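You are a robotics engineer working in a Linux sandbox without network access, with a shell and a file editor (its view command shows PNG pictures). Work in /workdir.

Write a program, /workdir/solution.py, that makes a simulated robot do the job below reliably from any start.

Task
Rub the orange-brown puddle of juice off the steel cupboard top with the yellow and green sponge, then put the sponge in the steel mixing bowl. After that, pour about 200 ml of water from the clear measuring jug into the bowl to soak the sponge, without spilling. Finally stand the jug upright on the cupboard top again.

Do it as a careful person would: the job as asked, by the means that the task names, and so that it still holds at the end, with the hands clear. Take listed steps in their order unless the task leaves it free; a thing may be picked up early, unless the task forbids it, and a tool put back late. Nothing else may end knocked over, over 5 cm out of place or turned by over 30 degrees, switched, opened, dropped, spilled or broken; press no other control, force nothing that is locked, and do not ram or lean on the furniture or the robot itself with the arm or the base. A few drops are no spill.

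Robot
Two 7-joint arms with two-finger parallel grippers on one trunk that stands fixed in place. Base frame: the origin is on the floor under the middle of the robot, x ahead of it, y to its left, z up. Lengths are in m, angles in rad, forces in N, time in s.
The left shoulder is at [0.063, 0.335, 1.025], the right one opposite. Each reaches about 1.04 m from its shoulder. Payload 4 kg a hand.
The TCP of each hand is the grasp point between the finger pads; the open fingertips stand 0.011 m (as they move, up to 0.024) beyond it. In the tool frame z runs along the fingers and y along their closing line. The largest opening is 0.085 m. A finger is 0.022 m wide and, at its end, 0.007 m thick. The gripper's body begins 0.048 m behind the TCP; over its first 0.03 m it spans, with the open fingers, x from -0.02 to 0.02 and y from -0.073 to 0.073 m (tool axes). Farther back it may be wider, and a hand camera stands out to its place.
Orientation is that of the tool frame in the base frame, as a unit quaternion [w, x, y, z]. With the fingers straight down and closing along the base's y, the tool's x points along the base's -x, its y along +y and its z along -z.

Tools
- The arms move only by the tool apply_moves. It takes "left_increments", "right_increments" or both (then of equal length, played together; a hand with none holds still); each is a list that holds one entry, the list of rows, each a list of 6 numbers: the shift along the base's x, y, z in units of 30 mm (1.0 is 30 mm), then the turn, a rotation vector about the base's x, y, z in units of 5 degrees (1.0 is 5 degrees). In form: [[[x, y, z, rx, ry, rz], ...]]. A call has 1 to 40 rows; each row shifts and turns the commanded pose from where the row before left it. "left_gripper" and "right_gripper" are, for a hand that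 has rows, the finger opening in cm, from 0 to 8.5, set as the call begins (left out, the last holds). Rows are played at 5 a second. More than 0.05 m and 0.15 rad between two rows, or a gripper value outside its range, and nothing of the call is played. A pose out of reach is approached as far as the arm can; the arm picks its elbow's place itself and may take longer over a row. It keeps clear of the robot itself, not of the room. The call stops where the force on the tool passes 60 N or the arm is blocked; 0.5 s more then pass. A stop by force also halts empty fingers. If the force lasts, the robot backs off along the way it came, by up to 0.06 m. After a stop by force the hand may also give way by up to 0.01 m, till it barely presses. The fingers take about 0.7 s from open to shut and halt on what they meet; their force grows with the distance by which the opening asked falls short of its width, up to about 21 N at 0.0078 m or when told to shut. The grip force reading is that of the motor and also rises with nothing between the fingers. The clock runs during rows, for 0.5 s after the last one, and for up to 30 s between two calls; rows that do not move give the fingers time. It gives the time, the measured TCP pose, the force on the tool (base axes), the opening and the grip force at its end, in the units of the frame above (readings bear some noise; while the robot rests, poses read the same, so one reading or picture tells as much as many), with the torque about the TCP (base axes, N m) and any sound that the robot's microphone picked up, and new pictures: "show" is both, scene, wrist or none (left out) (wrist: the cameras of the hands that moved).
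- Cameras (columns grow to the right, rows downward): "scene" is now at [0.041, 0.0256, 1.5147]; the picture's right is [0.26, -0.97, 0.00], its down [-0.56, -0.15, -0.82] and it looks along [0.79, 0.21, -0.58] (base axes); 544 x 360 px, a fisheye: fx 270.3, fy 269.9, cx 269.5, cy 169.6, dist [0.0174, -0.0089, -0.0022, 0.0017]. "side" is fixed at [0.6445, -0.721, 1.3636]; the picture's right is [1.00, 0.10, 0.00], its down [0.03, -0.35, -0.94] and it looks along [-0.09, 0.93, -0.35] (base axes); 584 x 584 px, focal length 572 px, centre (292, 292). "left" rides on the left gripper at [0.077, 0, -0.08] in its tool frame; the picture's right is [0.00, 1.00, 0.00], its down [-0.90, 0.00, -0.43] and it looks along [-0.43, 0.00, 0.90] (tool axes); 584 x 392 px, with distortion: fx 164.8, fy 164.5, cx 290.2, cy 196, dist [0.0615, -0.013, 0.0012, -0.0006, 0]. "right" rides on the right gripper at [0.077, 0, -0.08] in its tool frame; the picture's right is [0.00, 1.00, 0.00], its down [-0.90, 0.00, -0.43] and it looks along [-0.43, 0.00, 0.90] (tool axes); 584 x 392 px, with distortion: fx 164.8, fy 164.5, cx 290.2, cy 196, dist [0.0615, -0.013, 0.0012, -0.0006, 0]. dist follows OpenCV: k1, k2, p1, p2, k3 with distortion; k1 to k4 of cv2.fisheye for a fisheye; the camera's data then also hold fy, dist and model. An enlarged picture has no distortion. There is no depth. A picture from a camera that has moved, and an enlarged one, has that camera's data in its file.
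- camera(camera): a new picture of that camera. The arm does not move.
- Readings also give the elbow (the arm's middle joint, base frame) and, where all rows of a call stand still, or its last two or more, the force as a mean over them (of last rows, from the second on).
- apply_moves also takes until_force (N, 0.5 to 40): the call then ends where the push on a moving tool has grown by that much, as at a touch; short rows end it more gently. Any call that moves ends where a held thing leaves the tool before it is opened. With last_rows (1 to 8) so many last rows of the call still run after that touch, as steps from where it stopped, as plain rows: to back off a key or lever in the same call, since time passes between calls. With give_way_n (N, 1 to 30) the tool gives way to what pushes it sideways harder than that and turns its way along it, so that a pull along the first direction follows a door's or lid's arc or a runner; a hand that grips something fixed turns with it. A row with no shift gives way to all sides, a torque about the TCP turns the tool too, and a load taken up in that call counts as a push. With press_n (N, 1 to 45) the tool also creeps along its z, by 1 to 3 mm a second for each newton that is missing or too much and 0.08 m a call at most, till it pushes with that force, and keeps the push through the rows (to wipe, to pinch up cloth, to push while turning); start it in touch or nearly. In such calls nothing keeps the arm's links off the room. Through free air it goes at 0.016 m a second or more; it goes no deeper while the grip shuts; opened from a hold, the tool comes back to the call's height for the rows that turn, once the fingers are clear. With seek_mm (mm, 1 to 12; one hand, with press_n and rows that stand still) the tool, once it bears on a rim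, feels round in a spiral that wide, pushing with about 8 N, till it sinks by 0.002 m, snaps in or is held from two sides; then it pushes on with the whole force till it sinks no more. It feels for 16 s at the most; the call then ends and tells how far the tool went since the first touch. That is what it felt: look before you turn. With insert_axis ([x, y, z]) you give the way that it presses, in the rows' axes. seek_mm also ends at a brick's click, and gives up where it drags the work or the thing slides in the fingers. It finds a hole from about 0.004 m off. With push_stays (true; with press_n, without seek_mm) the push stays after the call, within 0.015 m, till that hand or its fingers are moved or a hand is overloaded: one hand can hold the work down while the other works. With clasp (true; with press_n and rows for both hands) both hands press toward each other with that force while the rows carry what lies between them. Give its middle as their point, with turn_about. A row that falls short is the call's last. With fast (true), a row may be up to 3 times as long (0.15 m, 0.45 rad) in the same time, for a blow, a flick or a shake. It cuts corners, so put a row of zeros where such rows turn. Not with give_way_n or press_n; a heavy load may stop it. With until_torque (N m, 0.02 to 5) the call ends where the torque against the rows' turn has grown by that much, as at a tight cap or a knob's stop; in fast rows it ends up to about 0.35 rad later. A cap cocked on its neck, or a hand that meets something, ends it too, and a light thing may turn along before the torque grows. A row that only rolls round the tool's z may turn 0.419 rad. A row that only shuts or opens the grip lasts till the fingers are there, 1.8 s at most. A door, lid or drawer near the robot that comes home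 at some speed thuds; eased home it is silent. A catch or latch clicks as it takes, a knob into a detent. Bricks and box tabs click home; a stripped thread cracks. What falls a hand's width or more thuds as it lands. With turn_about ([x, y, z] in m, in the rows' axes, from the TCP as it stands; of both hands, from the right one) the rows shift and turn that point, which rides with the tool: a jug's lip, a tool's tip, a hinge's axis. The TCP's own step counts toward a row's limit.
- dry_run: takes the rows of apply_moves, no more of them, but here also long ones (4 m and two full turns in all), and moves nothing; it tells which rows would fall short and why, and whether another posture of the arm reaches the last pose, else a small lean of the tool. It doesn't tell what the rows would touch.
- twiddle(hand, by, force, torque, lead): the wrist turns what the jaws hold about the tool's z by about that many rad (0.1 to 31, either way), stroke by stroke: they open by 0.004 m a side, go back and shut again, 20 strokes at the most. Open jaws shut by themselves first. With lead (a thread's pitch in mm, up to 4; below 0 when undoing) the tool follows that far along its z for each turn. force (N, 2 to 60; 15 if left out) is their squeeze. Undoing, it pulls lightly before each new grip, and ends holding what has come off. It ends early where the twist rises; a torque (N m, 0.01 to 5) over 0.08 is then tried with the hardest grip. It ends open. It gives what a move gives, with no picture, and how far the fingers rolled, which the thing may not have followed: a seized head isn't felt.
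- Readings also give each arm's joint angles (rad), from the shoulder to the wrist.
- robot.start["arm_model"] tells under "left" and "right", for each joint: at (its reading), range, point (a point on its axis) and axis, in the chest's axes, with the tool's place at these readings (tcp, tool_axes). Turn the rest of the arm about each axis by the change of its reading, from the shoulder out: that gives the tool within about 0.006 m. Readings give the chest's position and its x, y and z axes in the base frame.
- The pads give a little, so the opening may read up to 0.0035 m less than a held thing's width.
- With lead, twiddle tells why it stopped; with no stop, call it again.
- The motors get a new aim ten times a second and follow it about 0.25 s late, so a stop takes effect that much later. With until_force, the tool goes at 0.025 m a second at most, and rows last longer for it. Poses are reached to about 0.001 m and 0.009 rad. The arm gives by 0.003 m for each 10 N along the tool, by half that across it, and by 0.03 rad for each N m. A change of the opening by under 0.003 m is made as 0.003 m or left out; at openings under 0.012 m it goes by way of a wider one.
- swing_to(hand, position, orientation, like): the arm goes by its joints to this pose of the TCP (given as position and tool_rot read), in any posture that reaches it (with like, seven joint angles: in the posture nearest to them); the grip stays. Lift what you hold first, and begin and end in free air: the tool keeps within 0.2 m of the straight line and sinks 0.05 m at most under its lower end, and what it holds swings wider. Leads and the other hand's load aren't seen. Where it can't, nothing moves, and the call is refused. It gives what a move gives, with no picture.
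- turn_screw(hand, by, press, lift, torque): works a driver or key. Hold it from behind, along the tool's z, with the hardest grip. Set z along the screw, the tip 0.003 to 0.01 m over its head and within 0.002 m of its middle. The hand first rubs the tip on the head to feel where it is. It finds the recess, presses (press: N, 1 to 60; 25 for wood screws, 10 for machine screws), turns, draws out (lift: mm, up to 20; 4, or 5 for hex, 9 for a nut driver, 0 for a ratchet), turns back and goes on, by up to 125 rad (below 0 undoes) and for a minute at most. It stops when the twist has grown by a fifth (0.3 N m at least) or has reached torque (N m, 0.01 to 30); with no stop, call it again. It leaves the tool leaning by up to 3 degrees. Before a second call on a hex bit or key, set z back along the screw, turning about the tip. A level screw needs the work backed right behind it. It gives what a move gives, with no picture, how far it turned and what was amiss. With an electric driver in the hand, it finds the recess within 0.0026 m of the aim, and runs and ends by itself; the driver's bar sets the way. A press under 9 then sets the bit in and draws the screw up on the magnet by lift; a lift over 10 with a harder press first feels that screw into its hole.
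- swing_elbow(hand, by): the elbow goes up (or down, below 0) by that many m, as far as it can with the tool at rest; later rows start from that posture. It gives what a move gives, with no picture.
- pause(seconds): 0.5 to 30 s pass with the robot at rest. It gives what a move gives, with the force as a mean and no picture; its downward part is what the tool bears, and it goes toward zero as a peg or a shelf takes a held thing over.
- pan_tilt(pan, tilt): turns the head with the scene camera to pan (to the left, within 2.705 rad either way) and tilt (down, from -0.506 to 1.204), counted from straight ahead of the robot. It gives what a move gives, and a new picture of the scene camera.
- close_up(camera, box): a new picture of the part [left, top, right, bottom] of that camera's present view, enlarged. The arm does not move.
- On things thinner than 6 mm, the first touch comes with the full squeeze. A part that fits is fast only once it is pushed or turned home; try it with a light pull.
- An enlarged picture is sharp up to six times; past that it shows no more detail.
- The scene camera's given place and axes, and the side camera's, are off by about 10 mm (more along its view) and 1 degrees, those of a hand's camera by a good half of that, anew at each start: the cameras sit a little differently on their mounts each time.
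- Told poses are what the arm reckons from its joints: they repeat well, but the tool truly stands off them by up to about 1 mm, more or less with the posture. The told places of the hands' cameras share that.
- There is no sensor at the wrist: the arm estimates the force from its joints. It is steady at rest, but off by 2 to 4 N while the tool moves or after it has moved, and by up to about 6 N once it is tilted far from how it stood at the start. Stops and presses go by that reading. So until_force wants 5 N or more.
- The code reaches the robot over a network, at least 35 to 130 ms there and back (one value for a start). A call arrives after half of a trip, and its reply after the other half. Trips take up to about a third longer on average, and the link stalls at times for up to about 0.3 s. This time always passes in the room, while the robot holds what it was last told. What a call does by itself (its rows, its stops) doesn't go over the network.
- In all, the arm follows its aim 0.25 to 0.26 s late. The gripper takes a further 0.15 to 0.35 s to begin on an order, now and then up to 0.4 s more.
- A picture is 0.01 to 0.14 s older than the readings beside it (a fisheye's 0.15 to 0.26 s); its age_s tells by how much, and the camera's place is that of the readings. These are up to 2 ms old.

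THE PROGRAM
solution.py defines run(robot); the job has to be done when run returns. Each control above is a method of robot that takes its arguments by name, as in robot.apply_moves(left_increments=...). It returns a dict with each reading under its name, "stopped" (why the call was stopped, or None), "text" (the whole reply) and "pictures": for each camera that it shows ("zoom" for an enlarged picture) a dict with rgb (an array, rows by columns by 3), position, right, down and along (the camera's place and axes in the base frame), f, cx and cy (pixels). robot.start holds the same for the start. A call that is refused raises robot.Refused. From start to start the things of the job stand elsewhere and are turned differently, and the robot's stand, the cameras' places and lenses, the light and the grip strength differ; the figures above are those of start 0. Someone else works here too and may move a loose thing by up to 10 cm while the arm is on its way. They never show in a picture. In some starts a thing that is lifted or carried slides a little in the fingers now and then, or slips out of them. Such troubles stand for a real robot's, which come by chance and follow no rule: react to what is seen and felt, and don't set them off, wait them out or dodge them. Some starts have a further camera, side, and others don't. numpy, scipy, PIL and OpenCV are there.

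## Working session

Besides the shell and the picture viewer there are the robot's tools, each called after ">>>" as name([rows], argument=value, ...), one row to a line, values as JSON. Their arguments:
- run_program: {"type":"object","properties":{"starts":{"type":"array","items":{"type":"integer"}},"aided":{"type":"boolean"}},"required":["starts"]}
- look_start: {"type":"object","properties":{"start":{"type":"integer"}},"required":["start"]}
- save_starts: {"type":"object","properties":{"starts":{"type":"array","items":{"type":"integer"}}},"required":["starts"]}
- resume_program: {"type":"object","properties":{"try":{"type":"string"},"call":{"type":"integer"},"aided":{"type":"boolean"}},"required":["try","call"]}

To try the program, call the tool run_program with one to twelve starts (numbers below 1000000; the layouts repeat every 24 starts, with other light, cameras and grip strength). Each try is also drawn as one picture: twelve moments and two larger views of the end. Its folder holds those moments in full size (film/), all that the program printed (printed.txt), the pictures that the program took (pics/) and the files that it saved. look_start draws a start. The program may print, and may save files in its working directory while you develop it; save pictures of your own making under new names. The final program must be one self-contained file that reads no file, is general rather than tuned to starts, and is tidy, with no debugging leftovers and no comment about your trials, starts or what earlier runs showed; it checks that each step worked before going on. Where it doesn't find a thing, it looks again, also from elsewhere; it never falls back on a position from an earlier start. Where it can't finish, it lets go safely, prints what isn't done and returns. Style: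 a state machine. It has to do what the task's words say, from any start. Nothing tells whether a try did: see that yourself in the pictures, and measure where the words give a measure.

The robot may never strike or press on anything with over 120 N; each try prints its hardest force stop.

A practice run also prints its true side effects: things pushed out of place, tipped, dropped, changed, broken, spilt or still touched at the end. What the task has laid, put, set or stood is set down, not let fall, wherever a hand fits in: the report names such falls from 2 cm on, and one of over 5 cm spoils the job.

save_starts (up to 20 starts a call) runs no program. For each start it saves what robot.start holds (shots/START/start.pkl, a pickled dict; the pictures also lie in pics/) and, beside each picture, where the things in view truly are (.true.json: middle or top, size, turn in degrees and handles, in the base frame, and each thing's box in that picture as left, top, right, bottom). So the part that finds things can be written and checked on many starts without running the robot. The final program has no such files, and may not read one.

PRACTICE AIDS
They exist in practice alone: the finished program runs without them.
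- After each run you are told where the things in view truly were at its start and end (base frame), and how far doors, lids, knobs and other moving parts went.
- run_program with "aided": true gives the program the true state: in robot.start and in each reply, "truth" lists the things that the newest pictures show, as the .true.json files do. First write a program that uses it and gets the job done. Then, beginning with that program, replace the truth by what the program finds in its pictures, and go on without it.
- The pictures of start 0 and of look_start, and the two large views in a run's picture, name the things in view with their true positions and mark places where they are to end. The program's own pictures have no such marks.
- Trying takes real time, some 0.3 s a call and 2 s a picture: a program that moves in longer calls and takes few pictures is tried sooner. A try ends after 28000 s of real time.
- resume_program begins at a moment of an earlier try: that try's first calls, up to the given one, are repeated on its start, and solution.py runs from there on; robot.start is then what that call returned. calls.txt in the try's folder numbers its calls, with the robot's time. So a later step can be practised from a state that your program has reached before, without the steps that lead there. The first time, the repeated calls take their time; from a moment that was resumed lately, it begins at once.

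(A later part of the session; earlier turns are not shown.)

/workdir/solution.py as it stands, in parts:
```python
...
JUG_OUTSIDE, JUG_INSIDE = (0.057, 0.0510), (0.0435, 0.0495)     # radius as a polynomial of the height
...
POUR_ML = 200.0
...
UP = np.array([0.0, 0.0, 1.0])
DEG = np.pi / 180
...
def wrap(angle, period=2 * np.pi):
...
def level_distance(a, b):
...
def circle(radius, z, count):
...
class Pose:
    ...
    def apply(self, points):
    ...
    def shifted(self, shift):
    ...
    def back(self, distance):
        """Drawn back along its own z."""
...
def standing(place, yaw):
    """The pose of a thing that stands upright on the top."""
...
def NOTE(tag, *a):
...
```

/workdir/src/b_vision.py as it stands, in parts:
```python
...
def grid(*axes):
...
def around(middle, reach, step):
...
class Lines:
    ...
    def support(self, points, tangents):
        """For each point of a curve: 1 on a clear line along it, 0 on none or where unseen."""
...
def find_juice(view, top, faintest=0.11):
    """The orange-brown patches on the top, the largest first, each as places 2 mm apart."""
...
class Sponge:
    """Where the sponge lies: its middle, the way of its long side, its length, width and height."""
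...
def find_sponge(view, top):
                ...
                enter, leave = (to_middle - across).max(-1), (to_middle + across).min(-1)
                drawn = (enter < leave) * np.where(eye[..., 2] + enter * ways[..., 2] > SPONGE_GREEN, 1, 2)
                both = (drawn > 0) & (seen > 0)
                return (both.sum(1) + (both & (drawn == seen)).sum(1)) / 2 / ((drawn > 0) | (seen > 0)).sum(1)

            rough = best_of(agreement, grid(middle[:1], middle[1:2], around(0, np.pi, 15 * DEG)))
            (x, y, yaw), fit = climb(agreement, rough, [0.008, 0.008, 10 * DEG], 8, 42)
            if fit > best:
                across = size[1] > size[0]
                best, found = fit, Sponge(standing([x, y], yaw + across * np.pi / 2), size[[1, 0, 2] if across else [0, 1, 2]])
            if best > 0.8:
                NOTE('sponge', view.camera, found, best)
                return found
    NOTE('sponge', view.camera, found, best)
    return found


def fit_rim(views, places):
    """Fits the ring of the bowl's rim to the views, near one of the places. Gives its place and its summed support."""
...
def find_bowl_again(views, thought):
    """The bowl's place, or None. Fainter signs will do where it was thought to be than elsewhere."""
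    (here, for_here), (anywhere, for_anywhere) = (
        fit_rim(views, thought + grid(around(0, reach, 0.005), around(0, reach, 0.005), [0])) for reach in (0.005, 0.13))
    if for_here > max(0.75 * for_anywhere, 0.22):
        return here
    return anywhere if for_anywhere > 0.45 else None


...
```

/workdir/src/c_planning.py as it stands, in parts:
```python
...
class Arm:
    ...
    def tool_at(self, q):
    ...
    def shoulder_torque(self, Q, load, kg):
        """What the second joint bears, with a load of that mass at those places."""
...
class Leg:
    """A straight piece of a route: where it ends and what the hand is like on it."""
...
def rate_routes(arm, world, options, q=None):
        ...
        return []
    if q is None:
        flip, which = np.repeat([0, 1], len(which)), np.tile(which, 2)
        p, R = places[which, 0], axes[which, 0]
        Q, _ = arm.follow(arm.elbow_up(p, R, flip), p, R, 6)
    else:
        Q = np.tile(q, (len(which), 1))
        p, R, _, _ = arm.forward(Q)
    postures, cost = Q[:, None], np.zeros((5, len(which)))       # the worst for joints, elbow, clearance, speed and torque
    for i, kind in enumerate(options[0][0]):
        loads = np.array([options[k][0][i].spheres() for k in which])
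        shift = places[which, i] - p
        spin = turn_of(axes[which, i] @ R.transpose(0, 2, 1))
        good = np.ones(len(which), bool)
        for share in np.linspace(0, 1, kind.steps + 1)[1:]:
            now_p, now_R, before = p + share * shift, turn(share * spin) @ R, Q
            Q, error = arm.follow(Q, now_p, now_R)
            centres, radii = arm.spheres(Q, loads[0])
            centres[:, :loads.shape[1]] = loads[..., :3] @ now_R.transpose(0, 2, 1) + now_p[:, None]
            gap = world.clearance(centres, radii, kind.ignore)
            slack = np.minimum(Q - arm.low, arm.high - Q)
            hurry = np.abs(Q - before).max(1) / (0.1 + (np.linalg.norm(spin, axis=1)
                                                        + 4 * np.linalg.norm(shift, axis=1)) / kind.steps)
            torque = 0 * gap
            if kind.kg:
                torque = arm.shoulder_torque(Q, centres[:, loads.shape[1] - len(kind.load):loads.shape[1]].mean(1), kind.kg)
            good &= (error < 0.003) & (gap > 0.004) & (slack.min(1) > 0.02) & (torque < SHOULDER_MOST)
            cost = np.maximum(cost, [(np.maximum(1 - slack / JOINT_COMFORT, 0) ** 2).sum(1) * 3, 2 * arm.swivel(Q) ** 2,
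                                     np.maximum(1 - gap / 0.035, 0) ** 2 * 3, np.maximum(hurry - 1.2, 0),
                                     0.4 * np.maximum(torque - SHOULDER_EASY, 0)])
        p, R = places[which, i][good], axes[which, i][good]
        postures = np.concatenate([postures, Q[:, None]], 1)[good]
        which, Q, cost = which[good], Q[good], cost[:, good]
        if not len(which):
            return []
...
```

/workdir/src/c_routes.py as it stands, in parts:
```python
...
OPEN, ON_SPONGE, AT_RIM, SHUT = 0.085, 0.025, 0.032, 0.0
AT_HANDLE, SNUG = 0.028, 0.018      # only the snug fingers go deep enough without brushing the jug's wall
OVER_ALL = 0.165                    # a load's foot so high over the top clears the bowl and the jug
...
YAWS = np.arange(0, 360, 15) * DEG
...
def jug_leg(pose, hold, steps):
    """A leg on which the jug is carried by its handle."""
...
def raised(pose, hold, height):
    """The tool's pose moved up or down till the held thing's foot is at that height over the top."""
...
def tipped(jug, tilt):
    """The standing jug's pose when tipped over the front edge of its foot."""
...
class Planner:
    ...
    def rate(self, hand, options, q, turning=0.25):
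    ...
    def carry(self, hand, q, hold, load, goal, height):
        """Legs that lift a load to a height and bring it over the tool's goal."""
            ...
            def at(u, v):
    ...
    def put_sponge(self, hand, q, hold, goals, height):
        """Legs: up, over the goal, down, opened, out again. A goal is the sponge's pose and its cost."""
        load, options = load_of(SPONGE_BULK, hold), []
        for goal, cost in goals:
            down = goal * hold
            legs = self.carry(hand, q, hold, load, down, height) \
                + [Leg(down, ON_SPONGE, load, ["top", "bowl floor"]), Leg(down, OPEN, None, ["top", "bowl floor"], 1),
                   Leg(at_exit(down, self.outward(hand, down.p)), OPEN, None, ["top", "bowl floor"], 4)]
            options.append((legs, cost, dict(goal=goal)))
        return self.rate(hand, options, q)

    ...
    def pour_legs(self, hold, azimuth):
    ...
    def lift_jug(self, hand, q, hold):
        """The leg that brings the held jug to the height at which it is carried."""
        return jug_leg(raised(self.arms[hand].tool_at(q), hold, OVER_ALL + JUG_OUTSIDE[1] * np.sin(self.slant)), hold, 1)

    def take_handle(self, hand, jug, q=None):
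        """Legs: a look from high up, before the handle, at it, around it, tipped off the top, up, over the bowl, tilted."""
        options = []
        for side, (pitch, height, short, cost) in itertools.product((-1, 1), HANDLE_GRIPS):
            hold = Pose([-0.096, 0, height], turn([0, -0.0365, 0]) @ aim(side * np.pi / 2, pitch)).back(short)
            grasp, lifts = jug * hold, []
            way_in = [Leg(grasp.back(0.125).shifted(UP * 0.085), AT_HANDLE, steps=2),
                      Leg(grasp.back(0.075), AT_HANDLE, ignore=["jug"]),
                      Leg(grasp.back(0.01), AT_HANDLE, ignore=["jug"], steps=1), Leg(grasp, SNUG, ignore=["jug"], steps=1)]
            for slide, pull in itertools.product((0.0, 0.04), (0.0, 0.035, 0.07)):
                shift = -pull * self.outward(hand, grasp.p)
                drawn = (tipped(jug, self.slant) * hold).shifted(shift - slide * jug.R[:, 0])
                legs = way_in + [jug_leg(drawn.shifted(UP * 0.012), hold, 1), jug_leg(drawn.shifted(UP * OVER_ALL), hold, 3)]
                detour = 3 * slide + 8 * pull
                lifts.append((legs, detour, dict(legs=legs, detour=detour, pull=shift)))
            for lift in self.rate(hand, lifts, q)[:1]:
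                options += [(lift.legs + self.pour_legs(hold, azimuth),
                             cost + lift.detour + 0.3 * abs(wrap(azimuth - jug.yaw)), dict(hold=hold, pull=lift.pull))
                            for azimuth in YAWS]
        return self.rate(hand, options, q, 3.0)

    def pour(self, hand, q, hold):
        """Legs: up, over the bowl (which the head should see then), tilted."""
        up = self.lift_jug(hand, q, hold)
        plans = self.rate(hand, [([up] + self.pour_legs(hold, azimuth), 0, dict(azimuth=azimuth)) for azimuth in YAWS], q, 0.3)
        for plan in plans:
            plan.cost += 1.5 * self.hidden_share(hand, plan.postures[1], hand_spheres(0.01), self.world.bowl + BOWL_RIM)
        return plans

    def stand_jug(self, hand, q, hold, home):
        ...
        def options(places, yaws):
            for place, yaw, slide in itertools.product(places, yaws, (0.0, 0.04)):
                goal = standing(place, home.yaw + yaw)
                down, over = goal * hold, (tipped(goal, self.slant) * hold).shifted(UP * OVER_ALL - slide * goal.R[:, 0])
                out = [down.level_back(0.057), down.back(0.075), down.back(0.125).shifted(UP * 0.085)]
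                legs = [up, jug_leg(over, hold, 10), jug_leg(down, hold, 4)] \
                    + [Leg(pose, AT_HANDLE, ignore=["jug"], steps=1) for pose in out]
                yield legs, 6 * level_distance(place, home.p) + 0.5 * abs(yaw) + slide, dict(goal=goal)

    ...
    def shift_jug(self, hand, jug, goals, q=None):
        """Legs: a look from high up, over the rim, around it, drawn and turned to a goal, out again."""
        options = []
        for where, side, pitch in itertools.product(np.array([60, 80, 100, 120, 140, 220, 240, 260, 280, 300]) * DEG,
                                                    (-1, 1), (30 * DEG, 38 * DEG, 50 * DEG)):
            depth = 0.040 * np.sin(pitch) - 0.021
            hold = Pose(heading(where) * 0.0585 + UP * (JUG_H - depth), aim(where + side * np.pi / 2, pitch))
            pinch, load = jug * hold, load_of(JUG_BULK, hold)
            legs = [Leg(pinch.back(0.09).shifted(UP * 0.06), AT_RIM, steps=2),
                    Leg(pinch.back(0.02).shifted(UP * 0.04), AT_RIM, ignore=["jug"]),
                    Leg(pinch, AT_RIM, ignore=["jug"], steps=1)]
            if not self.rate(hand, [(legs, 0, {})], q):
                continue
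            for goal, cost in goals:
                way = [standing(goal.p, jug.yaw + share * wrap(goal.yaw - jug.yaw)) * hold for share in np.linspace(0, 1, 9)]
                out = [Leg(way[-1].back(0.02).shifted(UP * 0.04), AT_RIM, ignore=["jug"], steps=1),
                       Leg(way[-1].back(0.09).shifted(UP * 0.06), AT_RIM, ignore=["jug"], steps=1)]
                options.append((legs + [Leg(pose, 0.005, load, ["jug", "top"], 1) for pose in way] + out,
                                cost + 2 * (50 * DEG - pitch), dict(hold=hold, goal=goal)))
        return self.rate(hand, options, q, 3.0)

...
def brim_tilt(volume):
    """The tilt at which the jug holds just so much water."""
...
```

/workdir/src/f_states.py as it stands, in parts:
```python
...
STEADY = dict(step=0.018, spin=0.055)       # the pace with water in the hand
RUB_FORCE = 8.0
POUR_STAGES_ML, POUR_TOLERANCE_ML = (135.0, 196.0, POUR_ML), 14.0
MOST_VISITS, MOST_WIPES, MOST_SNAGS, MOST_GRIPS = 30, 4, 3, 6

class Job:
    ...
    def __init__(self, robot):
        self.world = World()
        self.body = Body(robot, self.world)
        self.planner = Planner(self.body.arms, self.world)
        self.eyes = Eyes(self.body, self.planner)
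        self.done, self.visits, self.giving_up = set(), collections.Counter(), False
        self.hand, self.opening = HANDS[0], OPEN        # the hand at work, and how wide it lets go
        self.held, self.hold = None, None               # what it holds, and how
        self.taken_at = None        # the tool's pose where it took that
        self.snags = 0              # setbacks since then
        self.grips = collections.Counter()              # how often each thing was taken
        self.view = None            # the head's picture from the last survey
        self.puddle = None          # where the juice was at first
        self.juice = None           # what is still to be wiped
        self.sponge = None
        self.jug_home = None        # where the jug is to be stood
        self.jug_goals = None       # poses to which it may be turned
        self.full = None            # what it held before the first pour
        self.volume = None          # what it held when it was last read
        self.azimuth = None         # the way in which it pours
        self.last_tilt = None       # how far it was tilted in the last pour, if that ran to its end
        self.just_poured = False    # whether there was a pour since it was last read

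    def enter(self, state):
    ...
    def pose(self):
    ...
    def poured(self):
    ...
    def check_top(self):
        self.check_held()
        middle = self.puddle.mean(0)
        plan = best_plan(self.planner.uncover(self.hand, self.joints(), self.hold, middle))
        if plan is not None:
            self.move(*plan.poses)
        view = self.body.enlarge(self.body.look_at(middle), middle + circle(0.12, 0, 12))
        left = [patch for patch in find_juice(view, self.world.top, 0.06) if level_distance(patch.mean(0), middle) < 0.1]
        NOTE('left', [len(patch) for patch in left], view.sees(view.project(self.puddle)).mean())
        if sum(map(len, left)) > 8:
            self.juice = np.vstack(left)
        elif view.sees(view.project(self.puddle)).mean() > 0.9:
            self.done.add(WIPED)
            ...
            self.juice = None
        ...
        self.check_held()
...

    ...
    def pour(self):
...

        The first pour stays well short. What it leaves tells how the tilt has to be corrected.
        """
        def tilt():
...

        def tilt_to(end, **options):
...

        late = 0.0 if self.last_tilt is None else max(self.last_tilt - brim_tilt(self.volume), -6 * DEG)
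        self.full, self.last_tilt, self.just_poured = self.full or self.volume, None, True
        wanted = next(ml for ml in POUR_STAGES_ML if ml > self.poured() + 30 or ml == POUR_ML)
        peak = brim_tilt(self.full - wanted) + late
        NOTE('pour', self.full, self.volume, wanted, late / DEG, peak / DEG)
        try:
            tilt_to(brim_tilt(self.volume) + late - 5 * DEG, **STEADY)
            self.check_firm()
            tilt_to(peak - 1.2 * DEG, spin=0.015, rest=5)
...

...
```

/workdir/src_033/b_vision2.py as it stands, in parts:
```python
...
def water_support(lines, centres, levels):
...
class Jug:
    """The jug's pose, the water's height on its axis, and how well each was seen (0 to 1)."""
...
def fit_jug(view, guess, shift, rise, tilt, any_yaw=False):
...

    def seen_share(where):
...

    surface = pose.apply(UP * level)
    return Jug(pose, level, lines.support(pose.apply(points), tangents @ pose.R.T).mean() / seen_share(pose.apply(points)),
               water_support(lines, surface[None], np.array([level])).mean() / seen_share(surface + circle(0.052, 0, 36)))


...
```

```bash
cd /workdir && for f in exp/w1.py exp/w5.py exp/w6.py exp/lay.py; do echo "## $f"; cat $f | cut -c1-220; done; nproc; free -g | head -2
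```

```text
## exp/w1.py
import sys,time; sys.path.insert(0,'/workdir')
import data,cv2,numpy as np,pickle
M=data.mod()
from _all import *
np.set_printoptions(precision=3,suppress=True,linewidth=200)
def scene(run,n=15):
    V=data.views(M,run); st=pickle.load(open(f'/workdir/runs/{run}/views.pkl','rb'))['start']
    v=V[n]; T=v.truth; w=World(); w.top=find_top(v); w.posts=find_posts(v,w.top); w.bare=find_bare(v,w.top)
    w.bowl=at_height(T['steel mixing bowl']['centre'],.9); w.jug=data.jug_truth(M,T['measuring jug'])
    return w,Planner({h:Arm(st,h) for h in HANDS},w),find_sponge(v,w.top),find_puddle(v,w.top),V
if __name__=='__main__':
    w,P,sp,juice,V=scene('025_start19')
    print(w.posts,len(w.bare),w.jug.p,w.jug.yaw/DEG,juice.mean(0),np.ptp(juice,axis=0))
    print(np.array(w.bare))
    for h in HANDS:
        for p in P.pick_sponge(h,sp)[:3]:
            print(h,p.cost,len(P.wipe(h,p.end,p.hold,0.09,juice)),len(P.relay(h,p.end,p.hold,sp.size)))
            j=w.jug; w.jug=None; print('   nojug',len(P.wipe(h,p.end,p.hold,0.09,juice))); w.jug=j
    v=V[15]; im=data.draw(v,w.bare,k=2); im=data.draw(v,juice[::5],(0,255,0),im,2)
    cv2.imwrite('/workdir/v/a.png',im[...,::-1])
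## exp/w5.py
import sys; sys.path.insert(0,'/workdir/exp')
from w1 import *
import glob,os,multiprocessing as mp
def one(s):
    run=f'034_start{s+48}' if s<12 else f'026_start{s}' if os.path.exists(f'/workdir/runs/026_start{s}/views.pkl') else [os.path.basename(d) for d in sorted(glob.glob(f'/workdir/runs/02[45]_start{s}'))][-1]
    V=data.views(M,run); n=[k for k,v in V.items() if v.state=='survey' and v.model=='fisheye'][0]
    w,P,sp,juice,V=scene(run,n); t=time.time()
    p=best_plan([p for h in HANDS for p in P.take_handle(h,w.jug)]); t=time.time()-t
    if p is None: return f'{s} {run} none {t:.1f}s'
    pitch=np.degrees(np.arcsin(-p.hold.R[2,2])); st=best_plan(P.stand_jug(p.hand,p.postures[6],p.hold,w.jug.shifted(p.pull)))
    return f'{s} {run} {p.hand} cost {p.cost:.1f} pitch {pitch:.0f} pull {np.linalg.norm(p.pull):.3f} stand {st and round(st.cost,1)} {t:.1f}s'
if __name__=='__main__':
    with mp.Pool(4) as pool: print('\n'.join(pool.map(one,range(24))))
## exp/w6.py
import sys; sys.path.insert(0,'/workdir/exp')
from w1 import *
import _all
for run in ('034_start48','024_start14','025_start20','025_start22'):
    V=data.views(M,run); n=[k for k,v in V.items() if v.state=='survey' and v.model=='fisheye'][0]
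    w,P,sp,juice,V=scene(run,n); print(run,w.jug.p,w.jug.yaw/DEG,w.bowl,[(p.round(2),round(t,2)) for p,r,t in w.posts])
    for sl in (0,8,15,22):
        P.slant=sl*DEG; p=best_plan([p for h in HANDS for p in P.take_handle(h,w.jug)])
        if p is None: print('  ',sl,None); continue
        arm=P.arms[p.hand]
        print('  ',sl,p.hand,'cost %.1f pitch %.0f'%(p.cost,np.degrees(np.arcsin(-p.hold.R[2,2]))),p.pull,'wrist',np.array([np.linalg.norm(q.back(arm.hand).p-arm.shoulder) for q in p.poses[2:8]]),round(arm.upper+arm.fore
          'torque',arm.shoulder_torque(p.postures[3:8],np.array([(q*p.hold.inverse()).apply([0,0,0.07]) for q in p.poses[3:8]]),JUG_KG).round(1))
## exp/lay.py
import sys; sys.path.insert(0,'/workdir'); sys.path.insert(0,'/workdir/exp')
from p1 import *
for s in D:
    w,P,sp,juice=scene(s)
    L=w.top.inverse()
    print(s,'top',w.top.p[:2],round(w.top.yaw/DEG),'jug',w.jug.p[:2],round(w.jug.yaw/DEG),'loc',L.apply(w.jug.p)[:2],'bowl',w.bowl[:2],'sponge',sp.pose.p[:2],round(sp.pose.yaw/DEG),'d_jb',round(level_distance(w.jug.p,w.b
2
               total        used        free      shared  buff/cache   available
Mem:               3           0           3           0           0           3
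```

```bash
cd /workdir && cat lib.py data.py brief.py | cut -c1-200; awk 'length>120{print FILENAME": "FNR": "length}' src/*.py; python -m pyflakes --version 2>&1; python -m flake8 --version 2>&1; python -m pylint --version 2>&1 | head -1
```

```text
import numpy as np, cv2, json, pickle, glob
from scipy.spatial.transform import Rotation as Rot
def loadpic(p):
    d=json.load(open(p[:-4]+'.json'))
    d={k:(np.array(v,float) if isinstance(v,list) else v) for k,v in d.items()}
    d['rgb']=cv2.imread(p)[:,:,::-1].copy()
    return d
def project(c,P):
    P=np.asarray(P,float)
    q=P-c['position']
    x,y,z=q@c['right'],q@c['down'],q@c['along']
    m=c.get('model')
    if m=='fisheye':
        r=np.hypot(x,y); th=np.arctan2(r,z); k=c['dist']
        td=th*(1+k[0]*th**2+k[1]*th**4+k[2]*th**6+k[3]*th**8)
        s=td/np.maximum(r,1e-9); u,v=x*s,y*s
    else:
        u,v=x/z,y/z
        if m=='radial':
            k1,k2,p1,p2,k3=c['dist']; r2=u*u+v*v; s=1+k1*r2+k2*r2**2+k3*r2**3
            u,v=u*s+2*p1*u*v+p2*(r2+2*u*u), v*s+p1*(r2+2*v*v)+2*p2*u*v
    return np.stack([c['cx']+c['f']*u,c['cy']+c.get('fy',c['f'])*v],-1)
def ray(c,uv):
    uv=np.asarray(uv,float)
    u=(uv[...,0]-c['cx'])/c['f']; v=(uv[...,1]-c['cy'])/c.get('fy',c['f'])
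    m=c.get('model')
    if m=='fisheye':
        td=np.hypot(u,v); th=td.copy(); k=c['dist']
        for _ in range(8): th=td/(1+k[0]*th**2+k[1]*th**4+k[2]*th**6+k[3]*th**8)
        s=np.sin(th)/np.maximum(td,1e-9); x,y,z=u*s,v*s,np.cos(th)
    else:
        x,y=u.copy(),v.copy()
        if m=='radial':
            k1,k2,p1,p2,k3=c['dist']
            for _ in range(12):
                r2=x*x+y*y; s=1+k1*r2+k2*r2**2+k3*r2**3
                x,y=(u-2*p1*x*y-p2*(r2+2*x*x))/s,(v-p1*(r2+2*y*y)-2*p2*x*y)/s
        z=np.ones_like(x)
    d=x[...,None]*c['right']+y[...,None]*c['down']+z[...,None]*c['along']
    return d/np.linalg.norm(d,axis=-1,keepdims=True)
def onplane(c,uv,z):
    d=ray(c,uv); t=(z-c['position'][2])/d[...,2]
    return c['position']+d*t[...,None]
def truth(s):
    T={}
    for f in glob.glob(f'/workdir/shots/{s%24}/pics/*.true.json'):
        for t in json.load(open(f))['things']: T[t['name']]=t
    return T
def start(s): return pickle.load(open(f'/workdir/shots/{s}/start.pkl','rb'))
import pickle,glob,sys,importlib,types,numpy as np
def mod(*extra):
    src=''.join(open(p).read() for p in sorted(glob.glob('/workdir/src/*.py'))+list(extra))
    open('/workdir/_all.py','w').write(src+'\n\ndef NOTE(*a): pass\n'*(not extra))
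    sys.modules.pop('_all',None)
    return importlib.import_module('_all')
class Fake:
    def __init__(s,start): s.start=start
def survey(M):
    out={}
    for f in sorted(glob.glob('/workdir/runs/01[234]_start*/data.pkl')):
        s=int(f.split('start')[1].split('/')[0]); d=pickle.load(open(f,'rb'))
        b=M.Body(Fake(d['start']),None); V={}
        for tag,pic,now in d['views']:
            b.now=now; V.setdefault(tag,[]).append(b.view_of(pic,'scene'))
        out[s]=(V,d['truth'],d['start'])
    return dict(sorted(out.items()))
def jug_truth(M,t):
    a=np.radians(t['yaw']); return M.standing(np.array(t['handles'][0])-0.0945*M.heading(a), a+np.pi)
def top_truth(M,t):
    c=np.array(t['top']); n=M.heading(np.radians(t['yaw']+90)); n*=np.sign(n@c)
    return M.standing(c-n*0.288,M.bearing(n))
def views(M,run):
    d=pickle.load(open(f'/workdir/runs/{run}/views.pkl','rb')); b=M.Body(Fake(d['start']),None); out={}
    for v in d['views']:
        b.now=v['now']; b.camera_fix={c:f and M.Pose(*f) for c,f in v['fix'].items()}
        V=b.view_of(v['pic'],v['camera']); V.truth=v['truth']; V.state=v['state']; V.now=v['now']
        V.tool=b.pose(v['camera']) if v['camera'] in M.HANDS else None; out[v['n']]=V
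    return out
def draw(V,pts,col=(255,0,0),im=None,k=1):
    import cv2
    if im is None:
        im=V.rgb.copy(); im[V.hidden]=im[V.hidden]*0.8+np.array([0,0,50])
        im=cv2.resize(im,None,fx=k,fy=k,interpolation=cv2.INTER_CUBIC)
    for u,v in V.project(np.reshape(pts,(-1,3))):
        if abs(u)<5000: cv2.circle(im,(int((u+.5)*k-.5+.5),int((v+.5)*k-.5+.5)),0 if k==1 else 1,col,-1)
    return im
"""brief.py RUN : one short digest per start"""
import sys,glob,re,numpy as np
for d in sorted(glob.glob(f'/workdir/runs/{sys.argv[1]}_start*'),key=lambda d:int(d.split('start')[1])):
    L=open(d+'/log.txt').read().splitlines(); st=[l.split()[1] for l in L if l.startswith('==') and 'go_on' not in l]
    short=dict(begin='',look_around='',measure_puddle='',survey='S',fetch_sponge='fs',wipe='W',check_top='c',stow_sponge='st',lay_sponge='lay',fetch_jug='fj',grip_sponge='g',grip_jug='G',fetch_rim='fr
    print(d.split('/')[-1],' '.join(filter(None,[short.get(s,s) for s in st]))[:230])
    g=[l.split()[1] for l in L if l.startswith('gauge')]; w=[re.search(r'\((\d+) ml',l)[1] for l in L if re.match('jug (left|right)',l)]
    pk=[l.split()[2] for l in L if l.startswith('peak')]; wt=[l.split()[-1][:5] for l in L if l.startswith('pour ')]
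    print('     gauge',*g[:12],'| tilt',*[f'{a}>{b}' for a,b in zip(wt,pk)],'| left',*[l[5:] for l in L if l.startswith('left ')])
    P=open(d+'/printed.txt').read().splitlines(); seen=[]
    for p in P:
        if p not in seen and not p.startswith('Poured'): seen.append(p)
    for p in seen[:6]: print('     !',p[:150],'x%d'%P.count(p))
    state=None; turned=False
    for l in L:
        if l.startswith('=='):
            state=l.split()[1]
        m=re.match(r' +truth: (.*?) (\[.*?\]) -> (\[.*?\])',l)
        if m:
            a,b=[np.array(eval(x)) for x in m.groups()[1:]]
            if abs(a[2]-b[2])<0.004 and not (m[1]=='sponge' and state in ('wipe','stow_sponge','lay_sponge','check_top')) and state!='turn_jug': print('     MOVED',state,m[1],a,((b-a)*1000).round())
    S=[np.array(re.search(r'\[(.*?)\]',l)[1].split(),float) for l in L if l.startswith('inhand sponge')]
    if S: print('     sponge in hand',*[str(s.round().astype(int)) for i,s in enumerate(S) if i==0 or np.linalg.norm(s-S[i-1])>2.5])
src/b_vision.py: 172: 127
src/b_vision.py: 202: 121
src/b_vision2.py: 99: 123
src/b_vision2.py: 100: 122
src/c_planning.py: 204: 123
src/c_planning.py: 221: 124
src/c_routes.py: 132: 124
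src/c_routes.py: 204: 121
src/c_routes.py: 207: 124
src/c_routes.py: 214: 123
src/c_routes.py: 218: 125
src/c_routes.py: 230: 127
src/c_routes.py: 240: 121
src/c_routes.py: 266: 125
src/f_states.py: 223: 121
python3.13: No module named pyflakes
python3.13: No module named flake8
python3.13: No module named pylint
```

```bash
cd /workdir && rm -rf src_042 && cp -r src src_042 && cat > /tmp/ed.py <<'EOF'
import re
def sub(path, old, new):
    s=open('/workdir/src/'+path).read()
    assert s.count(old)==1,(path,old,s.count(old))
    open('/workdir/src/'+path,'w').write(s.replace(old,new))

# ---- pour correction
sub('f_states.py','''POUR_STAGES_ML, POUR_TOLERANCE_ML = (135.0, 196.0, POUR_ML), 14.0
''','''FIRST_POUR_ML, POUR_MARGIN_ML, POUR_TOLERANCE_ML = 135.0, 6.0, 14.0
''')
sub('f_states.py','''        self.last_tilt = None       # how far it was tilted in the last pour, if that ran to its end
''','''        self.last_tilt = None       # how far it was tilted in the last pour, if that ran to its end
        self.sag = 0.5 * DEG        # how much of the hand's tilt is lost on the jug
''')
sub('f_states.py','''        The first pour stays well short. What it leaves tells how the tilt has to be corrected.
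''','''        The first pour stays well short. What each pour leaves tells how the tilt has to be corrected.
''')
sub('f_states.py','''        late = 0.0 if self.last_tilt is None else max(self.last_tilt - brim_tilt(self.volume), -6 * DEG)
        self.full, self.last_tilt, self.just_poured = self.full or self.volume, None, True
        wanted = next(ml for ml in POUR_STAGES_ML if ml > self.poured() + 30 or ml == POUR_ML)
        peak = brim_tilt(self.full - wanted) + late
        NOTE('pour', self.full, self.volume, wanted, late / DEG, peak / DEG)
        try:
            tilt_to(brim_tilt(self.volume) + late - 5 * DEG, **STEADY)
''','''        if self.last_tilt is not None:
            self.sag += 0.65 * (self.last_tilt - brim_tilt(self.volume) - self.sag)
        self.full, self.last_tilt, self.just_poured = self.full or self.volume, None, True
        wanted = FIRST_POUR_ML if self.poured() < FIRST_POUR_ML - 35 else POUR_ML - POUR_MARGIN_ML
        peak = brim_tilt(self.full - wanted) + self.sag
        NOTE('pour', self.full, self.volume, wanted, self.sag / DEG, peak / DEG)
        try:
            tilt_to(brim_tilt(self.volume) + self.sag - 5 * DEG, **STEADY)
''')

# ---- long lines
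sub('b_vision.py','''                across = size[1] > size[0]
                best, found = fit, Sponge(standing([x, y], yaw + across * np.pi / 2), size[[1, 0, 2] if across else [0, 1, 2]])
''','''                if size[1] > size[0]:
                    best, found = fit, Sponge(standing([x, y], yaw + np.pi / 2), size[[1, 0, 2]])
                else:
                    best, found = fit, Sponge(standing([x, y], yaw), size)
''')
sub('b_vision.py','''    (here, for_here), (anywhere, for_anywhere) = (
        fit_rim(views, thought + grid(around(0, reach, 0.005), around(0, reach, 0.005), [0])) for reach in (0.005, 0.13))
''','''    def within(reach):
        return fit_rim(views, thought + grid(around(0, reach, 0.005), around(0, reach, 0.005), [0]))

    (here, for_here), (anywhere, for_anywhere) = within(0.005), within(0.13)
''')
sub('b_vision2.py','''    surface = pose.apply(UP * level)
    return Jug(pose, level, lines.support(pose.apply(points), tangents @ pose.R.T).mean() / seen_share(pose.apply(points)),
               water_support(lines, surface[None], np.array([level])).mean() / seen_share(surface + circle(0.052, 0, 36)))
''','''    outline, surface = pose.apply(points), pose.apply(UP * level)
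    fit = lines.support(outline, tangents @ pose.R.T).mean() / seen_share(outline)
    water_fit = water_support(lines, surface[None], np.array([level])).mean()
    return Jug(pose, level, fit, water_fit / seen_share(surface + circle(0.052, 0, 36)))
''')
sub('c_planning.py','''    postures, cost = Q[:, None], np.zeros((5, len(which)))       # the worst for joints, elbow, clearance, speed and torque
''','''    postures = Q[:, None]
    cost = np.zeros((5, len(which)))        # the worst so far for joints, elbow, clearance, speed and torque
''')
sub('c_planning.py','''            torque = 0 * gap
            if kind.kg:
                torque = arm.shoulder_torque(Q, centres[:, loads.shape[1] - len(kind.load):loads.shape[1]].mean(1), kind.kg)
''','''            torque = np.zeros(len(Q))
            if kind.kg:
                load = centres[:, loads.shape[1] - len(kind.load):loads.shape[1]]
                torque = arm.shoulder_torque(Q, load.mean(1), kind.kg)
''')
sub('c_routes.py','''            legs = self.carry(hand, q, hold, load, strokes[0], height) \\
                + [Leg(at(u * side, v * end), ON_SPONGE, load, ["top"], 2) for u, v in ((-1, -1), (-1, 1), (1, 1), (1, -1))]
''','''            corners = [at(-side, -end), at(-side, end), at(side, end), at(side, -end)]
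            legs = self.carry(hand, q, hold, load, strokes[0], height) \\
                + [Leg(corner, ON_SPONGE, load, ["top"], 2) for corner in corners]
''')
sub('c_routes.py','''        return jug_leg(raised(self.arms[hand].tool_at(q), hold, OVER_ALL + JUG_OUTSIDE[1] * np.sin(self.slant)), hold, 1)
''','''        height = OVER_ALL + JUG_OUTSIDE[1] * np.sin(self.slant)
        return jug_leg(raised(self.arms[hand].tool_at(q), hold, height), hold, 1)
''')
sub('c_routes.py','''"""Legs: a look from high up, before the handle, at it, around it, tipped off the top, up, over the bowl, tilted."""''',
 '''"""Legs: a look from high up, before the handle, at it, around it, tipped, up, over the bowl, tilted."""''')
sub('c_routes.py','''                      Leg(grasp.back(0.01), AT_HANDLE, ignore=["jug"], steps=1), Leg(grasp, SNUG, ignore=["jug"], steps=1)]
''','''                      Leg(grasp.back(0.01), AT_HANDLE, ignore=["jug"], steps=1),
                      Leg(grasp, SNUG, ignore=["jug"], steps=1)]
''')
sub('c_routes.py','''                legs = way_in + [jug_leg(drawn.shifted(UP * 0.012), hold, 1), jug_leg(drawn.shifted(UP * OVER_ALL), hold, 3)]
''','''                legs = way_in + [jug_leg(drawn.shifted(UP * 0.012), hold, 1),
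                                 jug_leg(drawn.shifted(UP * OVER_ALL), hold, 3)]
''')
sub('c_routes.py','''        plans = self.rate(hand, [([up] + self.pour_legs(hold, azimuth), 0, dict(azimuth=azimuth)) for azimuth in YAWS], q, 0.3)
''','''        options = [([up] + self.pour_legs(hold, azimuth), 0, dict(azimuth=azimuth)) for azimuth in YAWS]
        plans = self.rate(hand, options, q, 0.3)
''')
sub('c_routes.py','''                down, over = goal * hold, (tipped(goal, self.slant) * hold).shifted(UP * OVER_ALL - slide * goal.R[:, 0])
''','''                down = goal * hold
                over = (tipped(goal, self.slant) * hold).shifted(UP * OVER_ALL - slide * goal.R[:, 0])
''')
sub('c_routes.py','''                way = [standing(goal.p, jug.yaw + share * wrap(goal.yaw - jug.yaw)) * hold for share in np.linspace(0, 1, 9)]
''','''                way = [standing(goal.p, jug.yaw + yaw) * hold for yaw in np.linspace(0, wrap(goal.yaw - jug.yaw), 9)]
''')
sub('f_states.py','''        left = [patch for patch in find_juice(view, self.world.top, 0.06) if level_distance(patch.mean(0), middle) < 0.1]
''','''        patches = find_juice(view, self.world.top, 0.06)
        left = [patch for patch in patches if level_distance(patch.mean(0), middle) < 0.1]
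''')
EOF
python /tmp/ed.py && awk 'length>120{print FILENAME": "FNR": "length}' src/*.py; cp solution.py /tmp/dev_solution.py; python build.py && cat > /tmp/unused.py <<'EOF'
import ast,re,collections
s=open('/workdir/solution.py').read(); t=ast.parse(s)
loads=collections.Counter()
for n in ast.walk(t):
    if isinstance(n,ast.Name) and isinstance(n.ctx,ast.Load): loads[n.id]+=1
    if isinstance(n,ast.Attribute) and isinstance(n.ctx,ast.Load): loads[n.attr]+=1
for n in ast.walk(t):
    if isinstance(n,(ast.FunctionDef,ast.ClassDef)) and not loads[n.name] and not n.name.startswith('__'): print('def',n.name)
    if isinstance(n,ast.Name) and isinstance(n.ctx,ast.Store) and not loads[n.id] and n.id!='_': print('name',n.id,n.lineno)
    if isinstance(n,ast.Attribute) and isinstance(n.ctx,ast.Store) and not loads[n.attr]: print('attr',n.attr,n.lineno)
    if isinstance(n,(ast.Import,ast.ImportFrom)):
        for a in n.names:
            if not loads[a.asname or a.name]: print('import',a.name)
    if isinstance(n,ast.FunctionDef):
        used={m.id for m in ast.walk(n) if isinstance(m,ast.Name) and isinstance(m.ctx,ast.Load)}
        for a in n.args.args:
            if a.arg not in used and a.arg!='self': print('arg',n.name,a.arg)
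        for m in ast.walk(n):
            if isinstance(m,ast.Name) and isinstance(m.ctx,ast.Store) and m.id not in used and m.id!='_': print('local',n.name,m.id)
    if isinstance(n,ast.Call) and isinstance(n.func,ast.Name) and n.func.id=='dict':
        for k in n.keywords:
            if not loads[k.arg]: print('fact',k.arg,n.lineno)
EOF
python /tmp/unused.py; grep -n 'NOTE' solution.py
```

```text
1842 lines
def run
fact press_n 1242
fact insert_axis 1242
```

```bash
cd /workdir && python -c "
import random
random.seed(5)
L=list(range(24)); random.shuffle(L)
S=[24*random.randrange(100,41000)+k for k in L]
print(S[:12]); print(S[12:]); print(L)
"
```

```text
[288790, 614941, 253425, 115557, 220674, 974314, 973564, 702060, 201678, 210387, 5207, 10757]
[331839, 341306, 263273, 264241, 457423, 495734, 315216, 850528, 324500, 288131, 312056, 605155]
[22, 13, 9, 21, 18, 10, 4, 12, 6, 3, 23, 5, 15, 2, 17, 1, 7, 14, 0, 16, 20, 11, 8, 19]
```

>>> run_program(starts=[288790,614941,253425,115557,220674,974314,973564,702060,201678,210387,5207,10757])

```text
start 288790: the program ran to its end; ended at 282 s after 113 calls; force stops 0; side effects: none; picture: runs/043_start288790/film.png
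truly, at the start (base frame, m): sponge middle [0.698, 0.014, 0.916]; bowl top [0.586, 0.311, 0.904], turned 18.0 degrees; measuring jug middle [0.872, -0.065, 0.972], turned 56.0 degrees; steel mixing bowl middle [0.586, 0.311, 0.962], turned 18.0 degrees; steel cupboard top top [0.742, -0.05, 0.9], turned -90.0 degrees
truly, at the end (base frame, m): sponge middle [0.597, 0.31, 0.922]; bowl top [0.586, 0.311, 0.904], turned 18.0 degrees; measuring jug middle [0.802, -0.046, 0.972], turned 55.0 degrees; steel mixing bowl middle [0.586, 0.311, 0.962], turned 18.0 degrees; steel cupboard top top [0.742, -0.05, 0.9], turned -90.0 degrees
truly, parts that move: left steel cupboard sliding door slides from 0 (shut) to 640 (open) mm: 0 at the start, 0 to 0 on the way, 0 at the end
Poured about 199 ml.

start 614941: the program ran to its end; ended at 725 s after 334 calls; force stops 0; side effects: none; picture: runs/043_start614941/film.png
truly, at the start (base frame, m): sponge middle [0.664, -0.197, 0.916]; bowl top [0.628, 0.191, 0.904], turned 34.0 degrees; measuring jug middle [0.928, -0.262, 0.972], turned -166.0 degrees; steel mixing bowl middle [0.628, 0.191, 0.962], turned 34.0 degrees; steel cupboard top top [0.792, -0.05, 0.9], turned -90.0 degrees
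truly, at the end (base frame, m): sponge middle [0.638, 0.2, 0.923]; bowl top [0.628, 0.191, 0.904], turned 34.0 degrees; measuring jug middle [0.753, -0.274, 0.972], turned -125.0 degrees; steel mixing bowl middle [0.628, 0.191, 0.962], turned 34.0 degrees; steel cupboard top top [0.792, -0.05, 0.9], turned -90.0 degrees
truly, parts that move: left steel cupboard sliding door slides from 0 (shut) to 640 (open) mm: 0 at the start, 0 to 0 on the way, 0 at the end; spray bottle trigger turns from 0 (shut) to 20 (open) degrees: -0 at the start, -0 to -0 on the way, -0 at the end
grip_jug: the jug is not before the hand
grip_jug: the jug is not before the hand
grip_jug: the jug is not before the hand
grip_jug: the jug is not before the hand
grip_jug: the jug is not before the hand
grip_jug: the jug is not before the hand
grip_jug: the jug is not before the hand
grip_jug: the jug is not before the hand
grip_jug: the jug is not before the hand
Poured about 209 ml.

start 253425: the program ran to its end; ended at 300 s after 112 calls; force stops 0; side effects: none; picture: runs/043_start253425/film.png
truly, at the start (base frame, m): sponge middle [0.823, 0.358, 0.916]; bowl top [0.243, 0.677, 0.904], turned 30.0 degrees; measuring jug middle [0.829, 0.598, 0.972], turned 99.0 degrees; steel mixing bowl middle [0.243, 0.677, 0.962], turned 30.0 degrees; steel cupboard top top [0.631, 0.489, 0.9], turned -45.0 degrees
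truly, at the end (base frame, m): sponge middle [0.248, 0.689, 0.923]; measuring jug middle [0.828, 0.593, 0.972], turned 98.0 degrees; steel mixing bowl middle [0.243, 0.677, 0.962], turned 30.0 degrees; steel cupboard top top [0.631, 0.489, 0.9], turned -45.0 degrees; calculator middle [0.083, 0.875, 0.91], turned -45.0 degrees
truly, parts that move: left steel cupboard sliding door slides from 0 (shut) to 640 (open) mm: 0 at the start, 0 to 0 on the way, 0 at the end
Poured about 191 ml.

start 115557: the program ran to its end; ended at 339 s after 134 calls; force stops 0; side effects: none; picture: runs/043_start115557/film.png
truly, at the start (base frame, m): sponge middle [0.745, -0.241, 0.916]; bowl top [0.576, 0.202, 0.904], turned -122.0 degrees; measuring jug middle [0.93, -0.078, 0.972], turned -44.0 degrees; steel mixing bowl middle [0.576, 0.202, 0.962], turned -122.0 degrees; steel cupboard top top [0.742, -0.05, 0.9], turned -90.0 degrees
truly, at the end (base frame, m): sponge middle [0.584, 0.213, 0.923]; bowl top [0.576, 0.202, 0.904], turned -122.0 degrees; measuring jug middle [0.856, -0.082, 0.972], turned -55.0 degrees; steel mixing bowl middle [0.576, 0.202, 0.962], turned -122.0 degrees; steel cupboard top top [0.742, -0.05, 0.9], turned -90.0 degrees
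truly, parts that move: left steel cupboard sliding door slides from 0 (shut) to 640 (open) mm: 0 at the start, 0 to 0 on the way, 0 at the end; spray bottle trigger turns from 0 (shut) to 20 (open) degrees: -0 at the start, -0 to -0 on the way, -0 at the end
Poured about 187 ml.

start 220674: the program ran to its end; ended at 342 s after 136 calls; force stops 0; side effects: none; picture: runs/043_start220674/film.png
truly, at the start (base frame, m): sponge middle [0.713, -0.111, 0.916]; bowl top [0.574, 0.16, 0.904], turned 147.0 degrees; measuring jug middle [0.923, -0.102, 0.972], turned -180.0 degrees; steel mixing bowl middle [0.574, 0.16, 0.962], turned 147.0 degrees; steel cupboard top top [0.742, -0.1, 0.9], turned -90.0 degrees
truly, at the end (base frame, m): sponge middle [0.584, 0.169, 0.923]; bowl top [0.574, 0.16, 0.904], turned 147.0 degrees; measuring jug middle [0.812, -0.085, 0.972], turned 144.0 degrees; steel mixing bowl middle [0.574, 0.16, 0.962], turned 147.0 degrees; steel cupboard top top [0.742, -0.1, 0.9], turned -90.0 degrees
truly, parts that move: left steel cupboard sliding door slides from 0 (shut) to 640 (open) mm: 0 at the start, 0 to 0 on the way, 0 at the end
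Poured about 193 ml.

start 974314: the program ran to its end; ended at 244 s after 99 calls; force stops 0; side effects: sponge on the floor; picture: runs/043_start974314/film.png
truly, at the start (base frame, m): sponge middle [0.547, -0.25, 0.916]; measuring jug middle [0.719, -0.135, 0.972], turned -62.0 degrees; steel mixing bowl middle [0.619, 0.409, 0.962], turned 98.0 degrees; steel cupboard top top [0.742, 0.0, 0.9], turned -90.0 degrees
truly, at the end (base frame, m): sponge middle [0.275, -0.226, 0.016]; bowl top [0.619, 0.409, 0.904], turned 98.0 degrees; measuring jug middle [0.719, -0.135, 0.972], turned -62.0 degrees; steel mixing bowl middle [0.619, 0.409, 0.962], turned 98.0 degrees; steel cupboard top top [0.742, 0.0, 0.9], turned -90.0 degrees
truly, parts that move: right steel cupboard sliding door slides from 0 (shut) to 640 (open) mm: 0 at the start, 0 to 0 on the way, 0 at the end; spray bottle trigger turns from 0 (shut) to 20 (open) degrees: -0 at the start, -0 to -0 on the way, -0 at the end
wipe: the sponge is no longer in the hand
fetch_sponge: no way to reach the sponge
fetch_sponge: no way to reach the sponge
fetch_sponge: no way to reach the sponge
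fetch_sponge: the sponge is not to be seen
Not done: wipe the juice up
Not done: put the sponge in the bowl
Not done: pour the water
Not done: stand the jug on the top

start 973564: the program ran to its end; ended at 459 s after 175 calls; force stops 0; side effects: none; picture: runs/043_start973564/film.png
truly, at the start (base frame, m): sponge middle [0.696, -0.339, 0.916]; bowl top [0.645, 0.295, 0.904], turned 17.0 degrees; measuring jug middle [0.794, -0.111, 0.972], turned 156.0 degrees; steel mixing bowl middle [0.645, 0.295, 0.962], turned 17.0 degrees; steel cupboard top top [0.792, -0.1, 0.9], turned -90.0 degrees
truly, at the end (base frame, m): sponge middle [0.646, 0.296, 0.92]; bowl top [0.645, 0.295, 0.904], turned 17.0 degrees; measuring jug middle [0.793, -0.123, 0.972], turned 147.0 degrees; steel mixing bowl middle [0.645, 0.295, 0.962], turned 17.0 degrees; steel cupboard top top [0.792, -0.1, 0.9], turned -90.0 degrees
truly, parts that move: right steel cupboard sliding door slides from 0 (shut) to 640 (open) mm: 0 at the start, 0 to 0 on the way, 0 at the end; left steel cupboard sliding door slides from 0 (shut) to 640 (open) mm: 0 at the start, 0 to 0 on the way, 0 at the end
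Poured about 187 ml.

start 702060: the program ran to its end; ended at 381 s after 150 calls; force stops 0; side effects: none; picture: runs/043_start702060/film.png
truly, at the start (base frame, m): sponge middle [0.56, -0.3, 0.916]; measuring jug middle [0.941, -0.079, 0.972], turned -50.0 degrees; steel mixing bowl middle [0.705, 0.345, 0.962], turned -178.0 degrees; steel cupboard top top [0.792, 0.0, 0.9], turned -90.0 degrees
truly, at the end (base frame, m): sponge middle [0.717, 0.345, 0.922]; bowl top [0.705, 0.345, 0.904], turned -178.0 degrees; measuring jug middle [0.821, -0.083, 0.972], turned -42.0 degrees; steel mixing bowl middle [0.705, 0.345, 0.962], turned -178.0 degrees; steel cupboard top top [0.792, 0.0, 0.9], turned -90.0 degrees
truly, parts that move: right steel cupboard sliding door slides from 0 (shut) to 640 (open) mm: 0 at the start, 0 to 0 on the way, 0 at the end; left steel cupboard sliding door slides from 0 (shut) to 640 (open) mm: 0 at the start, 0 to 0 on the way, 0 at the end; spray bottle trigger turns from 0 (shut) to 20 (open) degrees: -0 at the start, -0 to -0 on the way, -0 at the end
Poured about 189 ml.

start 201678: the program ran to its end; ended at 335 s after 137 calls; force stops 0; side effects: none; picture: runs/043_start201678/film.png
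truly, at the start (base frame, m): sponge middle [0.486, -0.219, 0.916]; bowl top [0.649, 0.309, 0.904], turned 18.0 degrees; measuring jug middle [0.769, -0.154, 0.972], turned -98.0 degrees; steel mixing bowl middle [0.649, 0.309, 0.962], turned 18.0 degrees; steel cupboard top top [0.742, -0.05, 0.9], turned -90.0 degrees
truly, at the end (base frame, m): sponge middle [0.649, 0.31, 0.92]; measuring jug middle [0.741, -0.131, 0.972], turned -115.0 degrees; steel mixing bowl middle [0.649, 0.309, 0.962], turned 18.0 degrees; steel cupboard top top [0.742, -0.05, 0.9], turned -90.0 degrees
truly, parts that move: right steel cupboard sliding door slides from 0 (shut) to 640 (open) mm: 0 at the start, 0 to 0 on the way, 0 at the end; left steel cupboard sliding door slides from 0 (shut) to 640 (open) mm: 0 at the start, 0 to 0 on the way, 0 at the end
grip_jug: no way to take the jug's handle
Poured about 220 ml.

start 210387: the program ran to its end; ended at 397 s after 160 calls; force stops 0; side effects: none; picture: runs/043_start210387/film.png
truly, at the start (base frame, m): sponge middle [0.554, -0.475, 0.916]; bowl top [0.559, 0.208, 0.904], turned -11.0 degrees; measuring jug middle [0.964, -0.159, 0.972], turned 27.0 degrees; steel mixing bowl middle [0.559, 0.208, 0.962], turned -11.0 degrees; steel cupboard top top [0.742, -0.1, 0.9], turned -90.0 degrees
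truly, at the end (base frame, m): sponge middle [0.566, 0.216, 0.921]; bowl top [0.559, 0.208, 0.904], turned -11.0 degrees; measuring jug middle [0.849, -0.177, 0.972], turned -51.0 degrees; steel mixing bowl middle [0.559, 0.208, 0.962], turned -11.0 degrees; steel cupboard top top [0.742, -0.1, 0.9], turned -90.0 degrees
truly, parts that move: spray bottle trigger turns from 0 (shut) to 20 (open) degrees: -0 at the start, -0 to -0 on the way, -0 at the end; right steel cupboard sliding door slides from 0 (shut) to 640 (open) mm: 0 at the start, 0 to 0 on the way, 0 at the end; left steel cupboard sliding door slides from 0 (shut) to 640 (open) mm: 0 at the start, 0 to 0 on the way, 0 at the end
Poured about 199 ml.

start 5207: the program ran to its end; ended at 361 s after 143 calls; force stops 0; side effects: none; picture: runs/043_start5207/film.png
truly, at the start (base frame, m): sponge middle [0.574, -0.243, 0.916]; bowl top [0.665, 0.27, 0.904], turned -25.0 degrees; measuring jug middle [0.829, -0.035, 0.972], turned 86.0 degrees; steel mixing bowl middle [0.665, 0.27, 0.962], turned -25.0 degrees; steel cupboard top top [0.742, -0.05, 0.9], turned -90.0 degrees
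truly, at the end (base frame, m): sponge middle [0.678, 0.271, 0.923]; measuring jug middle [0.759, -0.02, 0.972], turned 100.0 degrees; steel mixing bowl middle [0.665, 0.27, 0.962], turned -25.0 degrees; steel cupboard top top [0.742, -0.05, 0.9], turned -90.0 degrees
truly, parts that move: right steel cupboard sliding door slides from 0 (shut) to 640 (open) mm: 0 at the start, 0 to 0 on the way, 0 at the end
Poured about 215 ml.

start 10757: the program ran to its end; ended at 310 s after 117 calls; force stops 0; side effects: none; picture: runs/043_start10757/film.png
truly, at the start (base frame, m): sponge middle [0.785, -0.239, 0.916]; bowl top [0.601, 0.27, 0.904], turned -7.0 degrees; measuring jug middle [0.85, 0.031, 0.972], turned 112.0 degrees; steel mixing bowl middle [0.601, 0.27, 0.962], turned -7.0 degrees; steel cupboard top top [0.742, -0.05, 0.9], turned -90.0 degrees
truly, at the end (base frame, m): sponge middle [0.609, 0.279, 0.923]; bowl top [0.601, 0.27, 0.904], turned -7.0 degrees; measuring jug middle [0.85, 0.026, 0.972], turned 110.0 degrees; steel mixing bowl middle [0.601, 0.27, 0.962], turned -7.0 degrees; steel cupboard top top [0.742, -0.05, 0.9], turned -90.0 degrees
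truly, parts that move: left steel cupboard sliding door slides from 0 (shut) to 640 (open) mm: 0 at the start, 0 to 0 on the way, 0 at the end
Poured about 189 ml.
```

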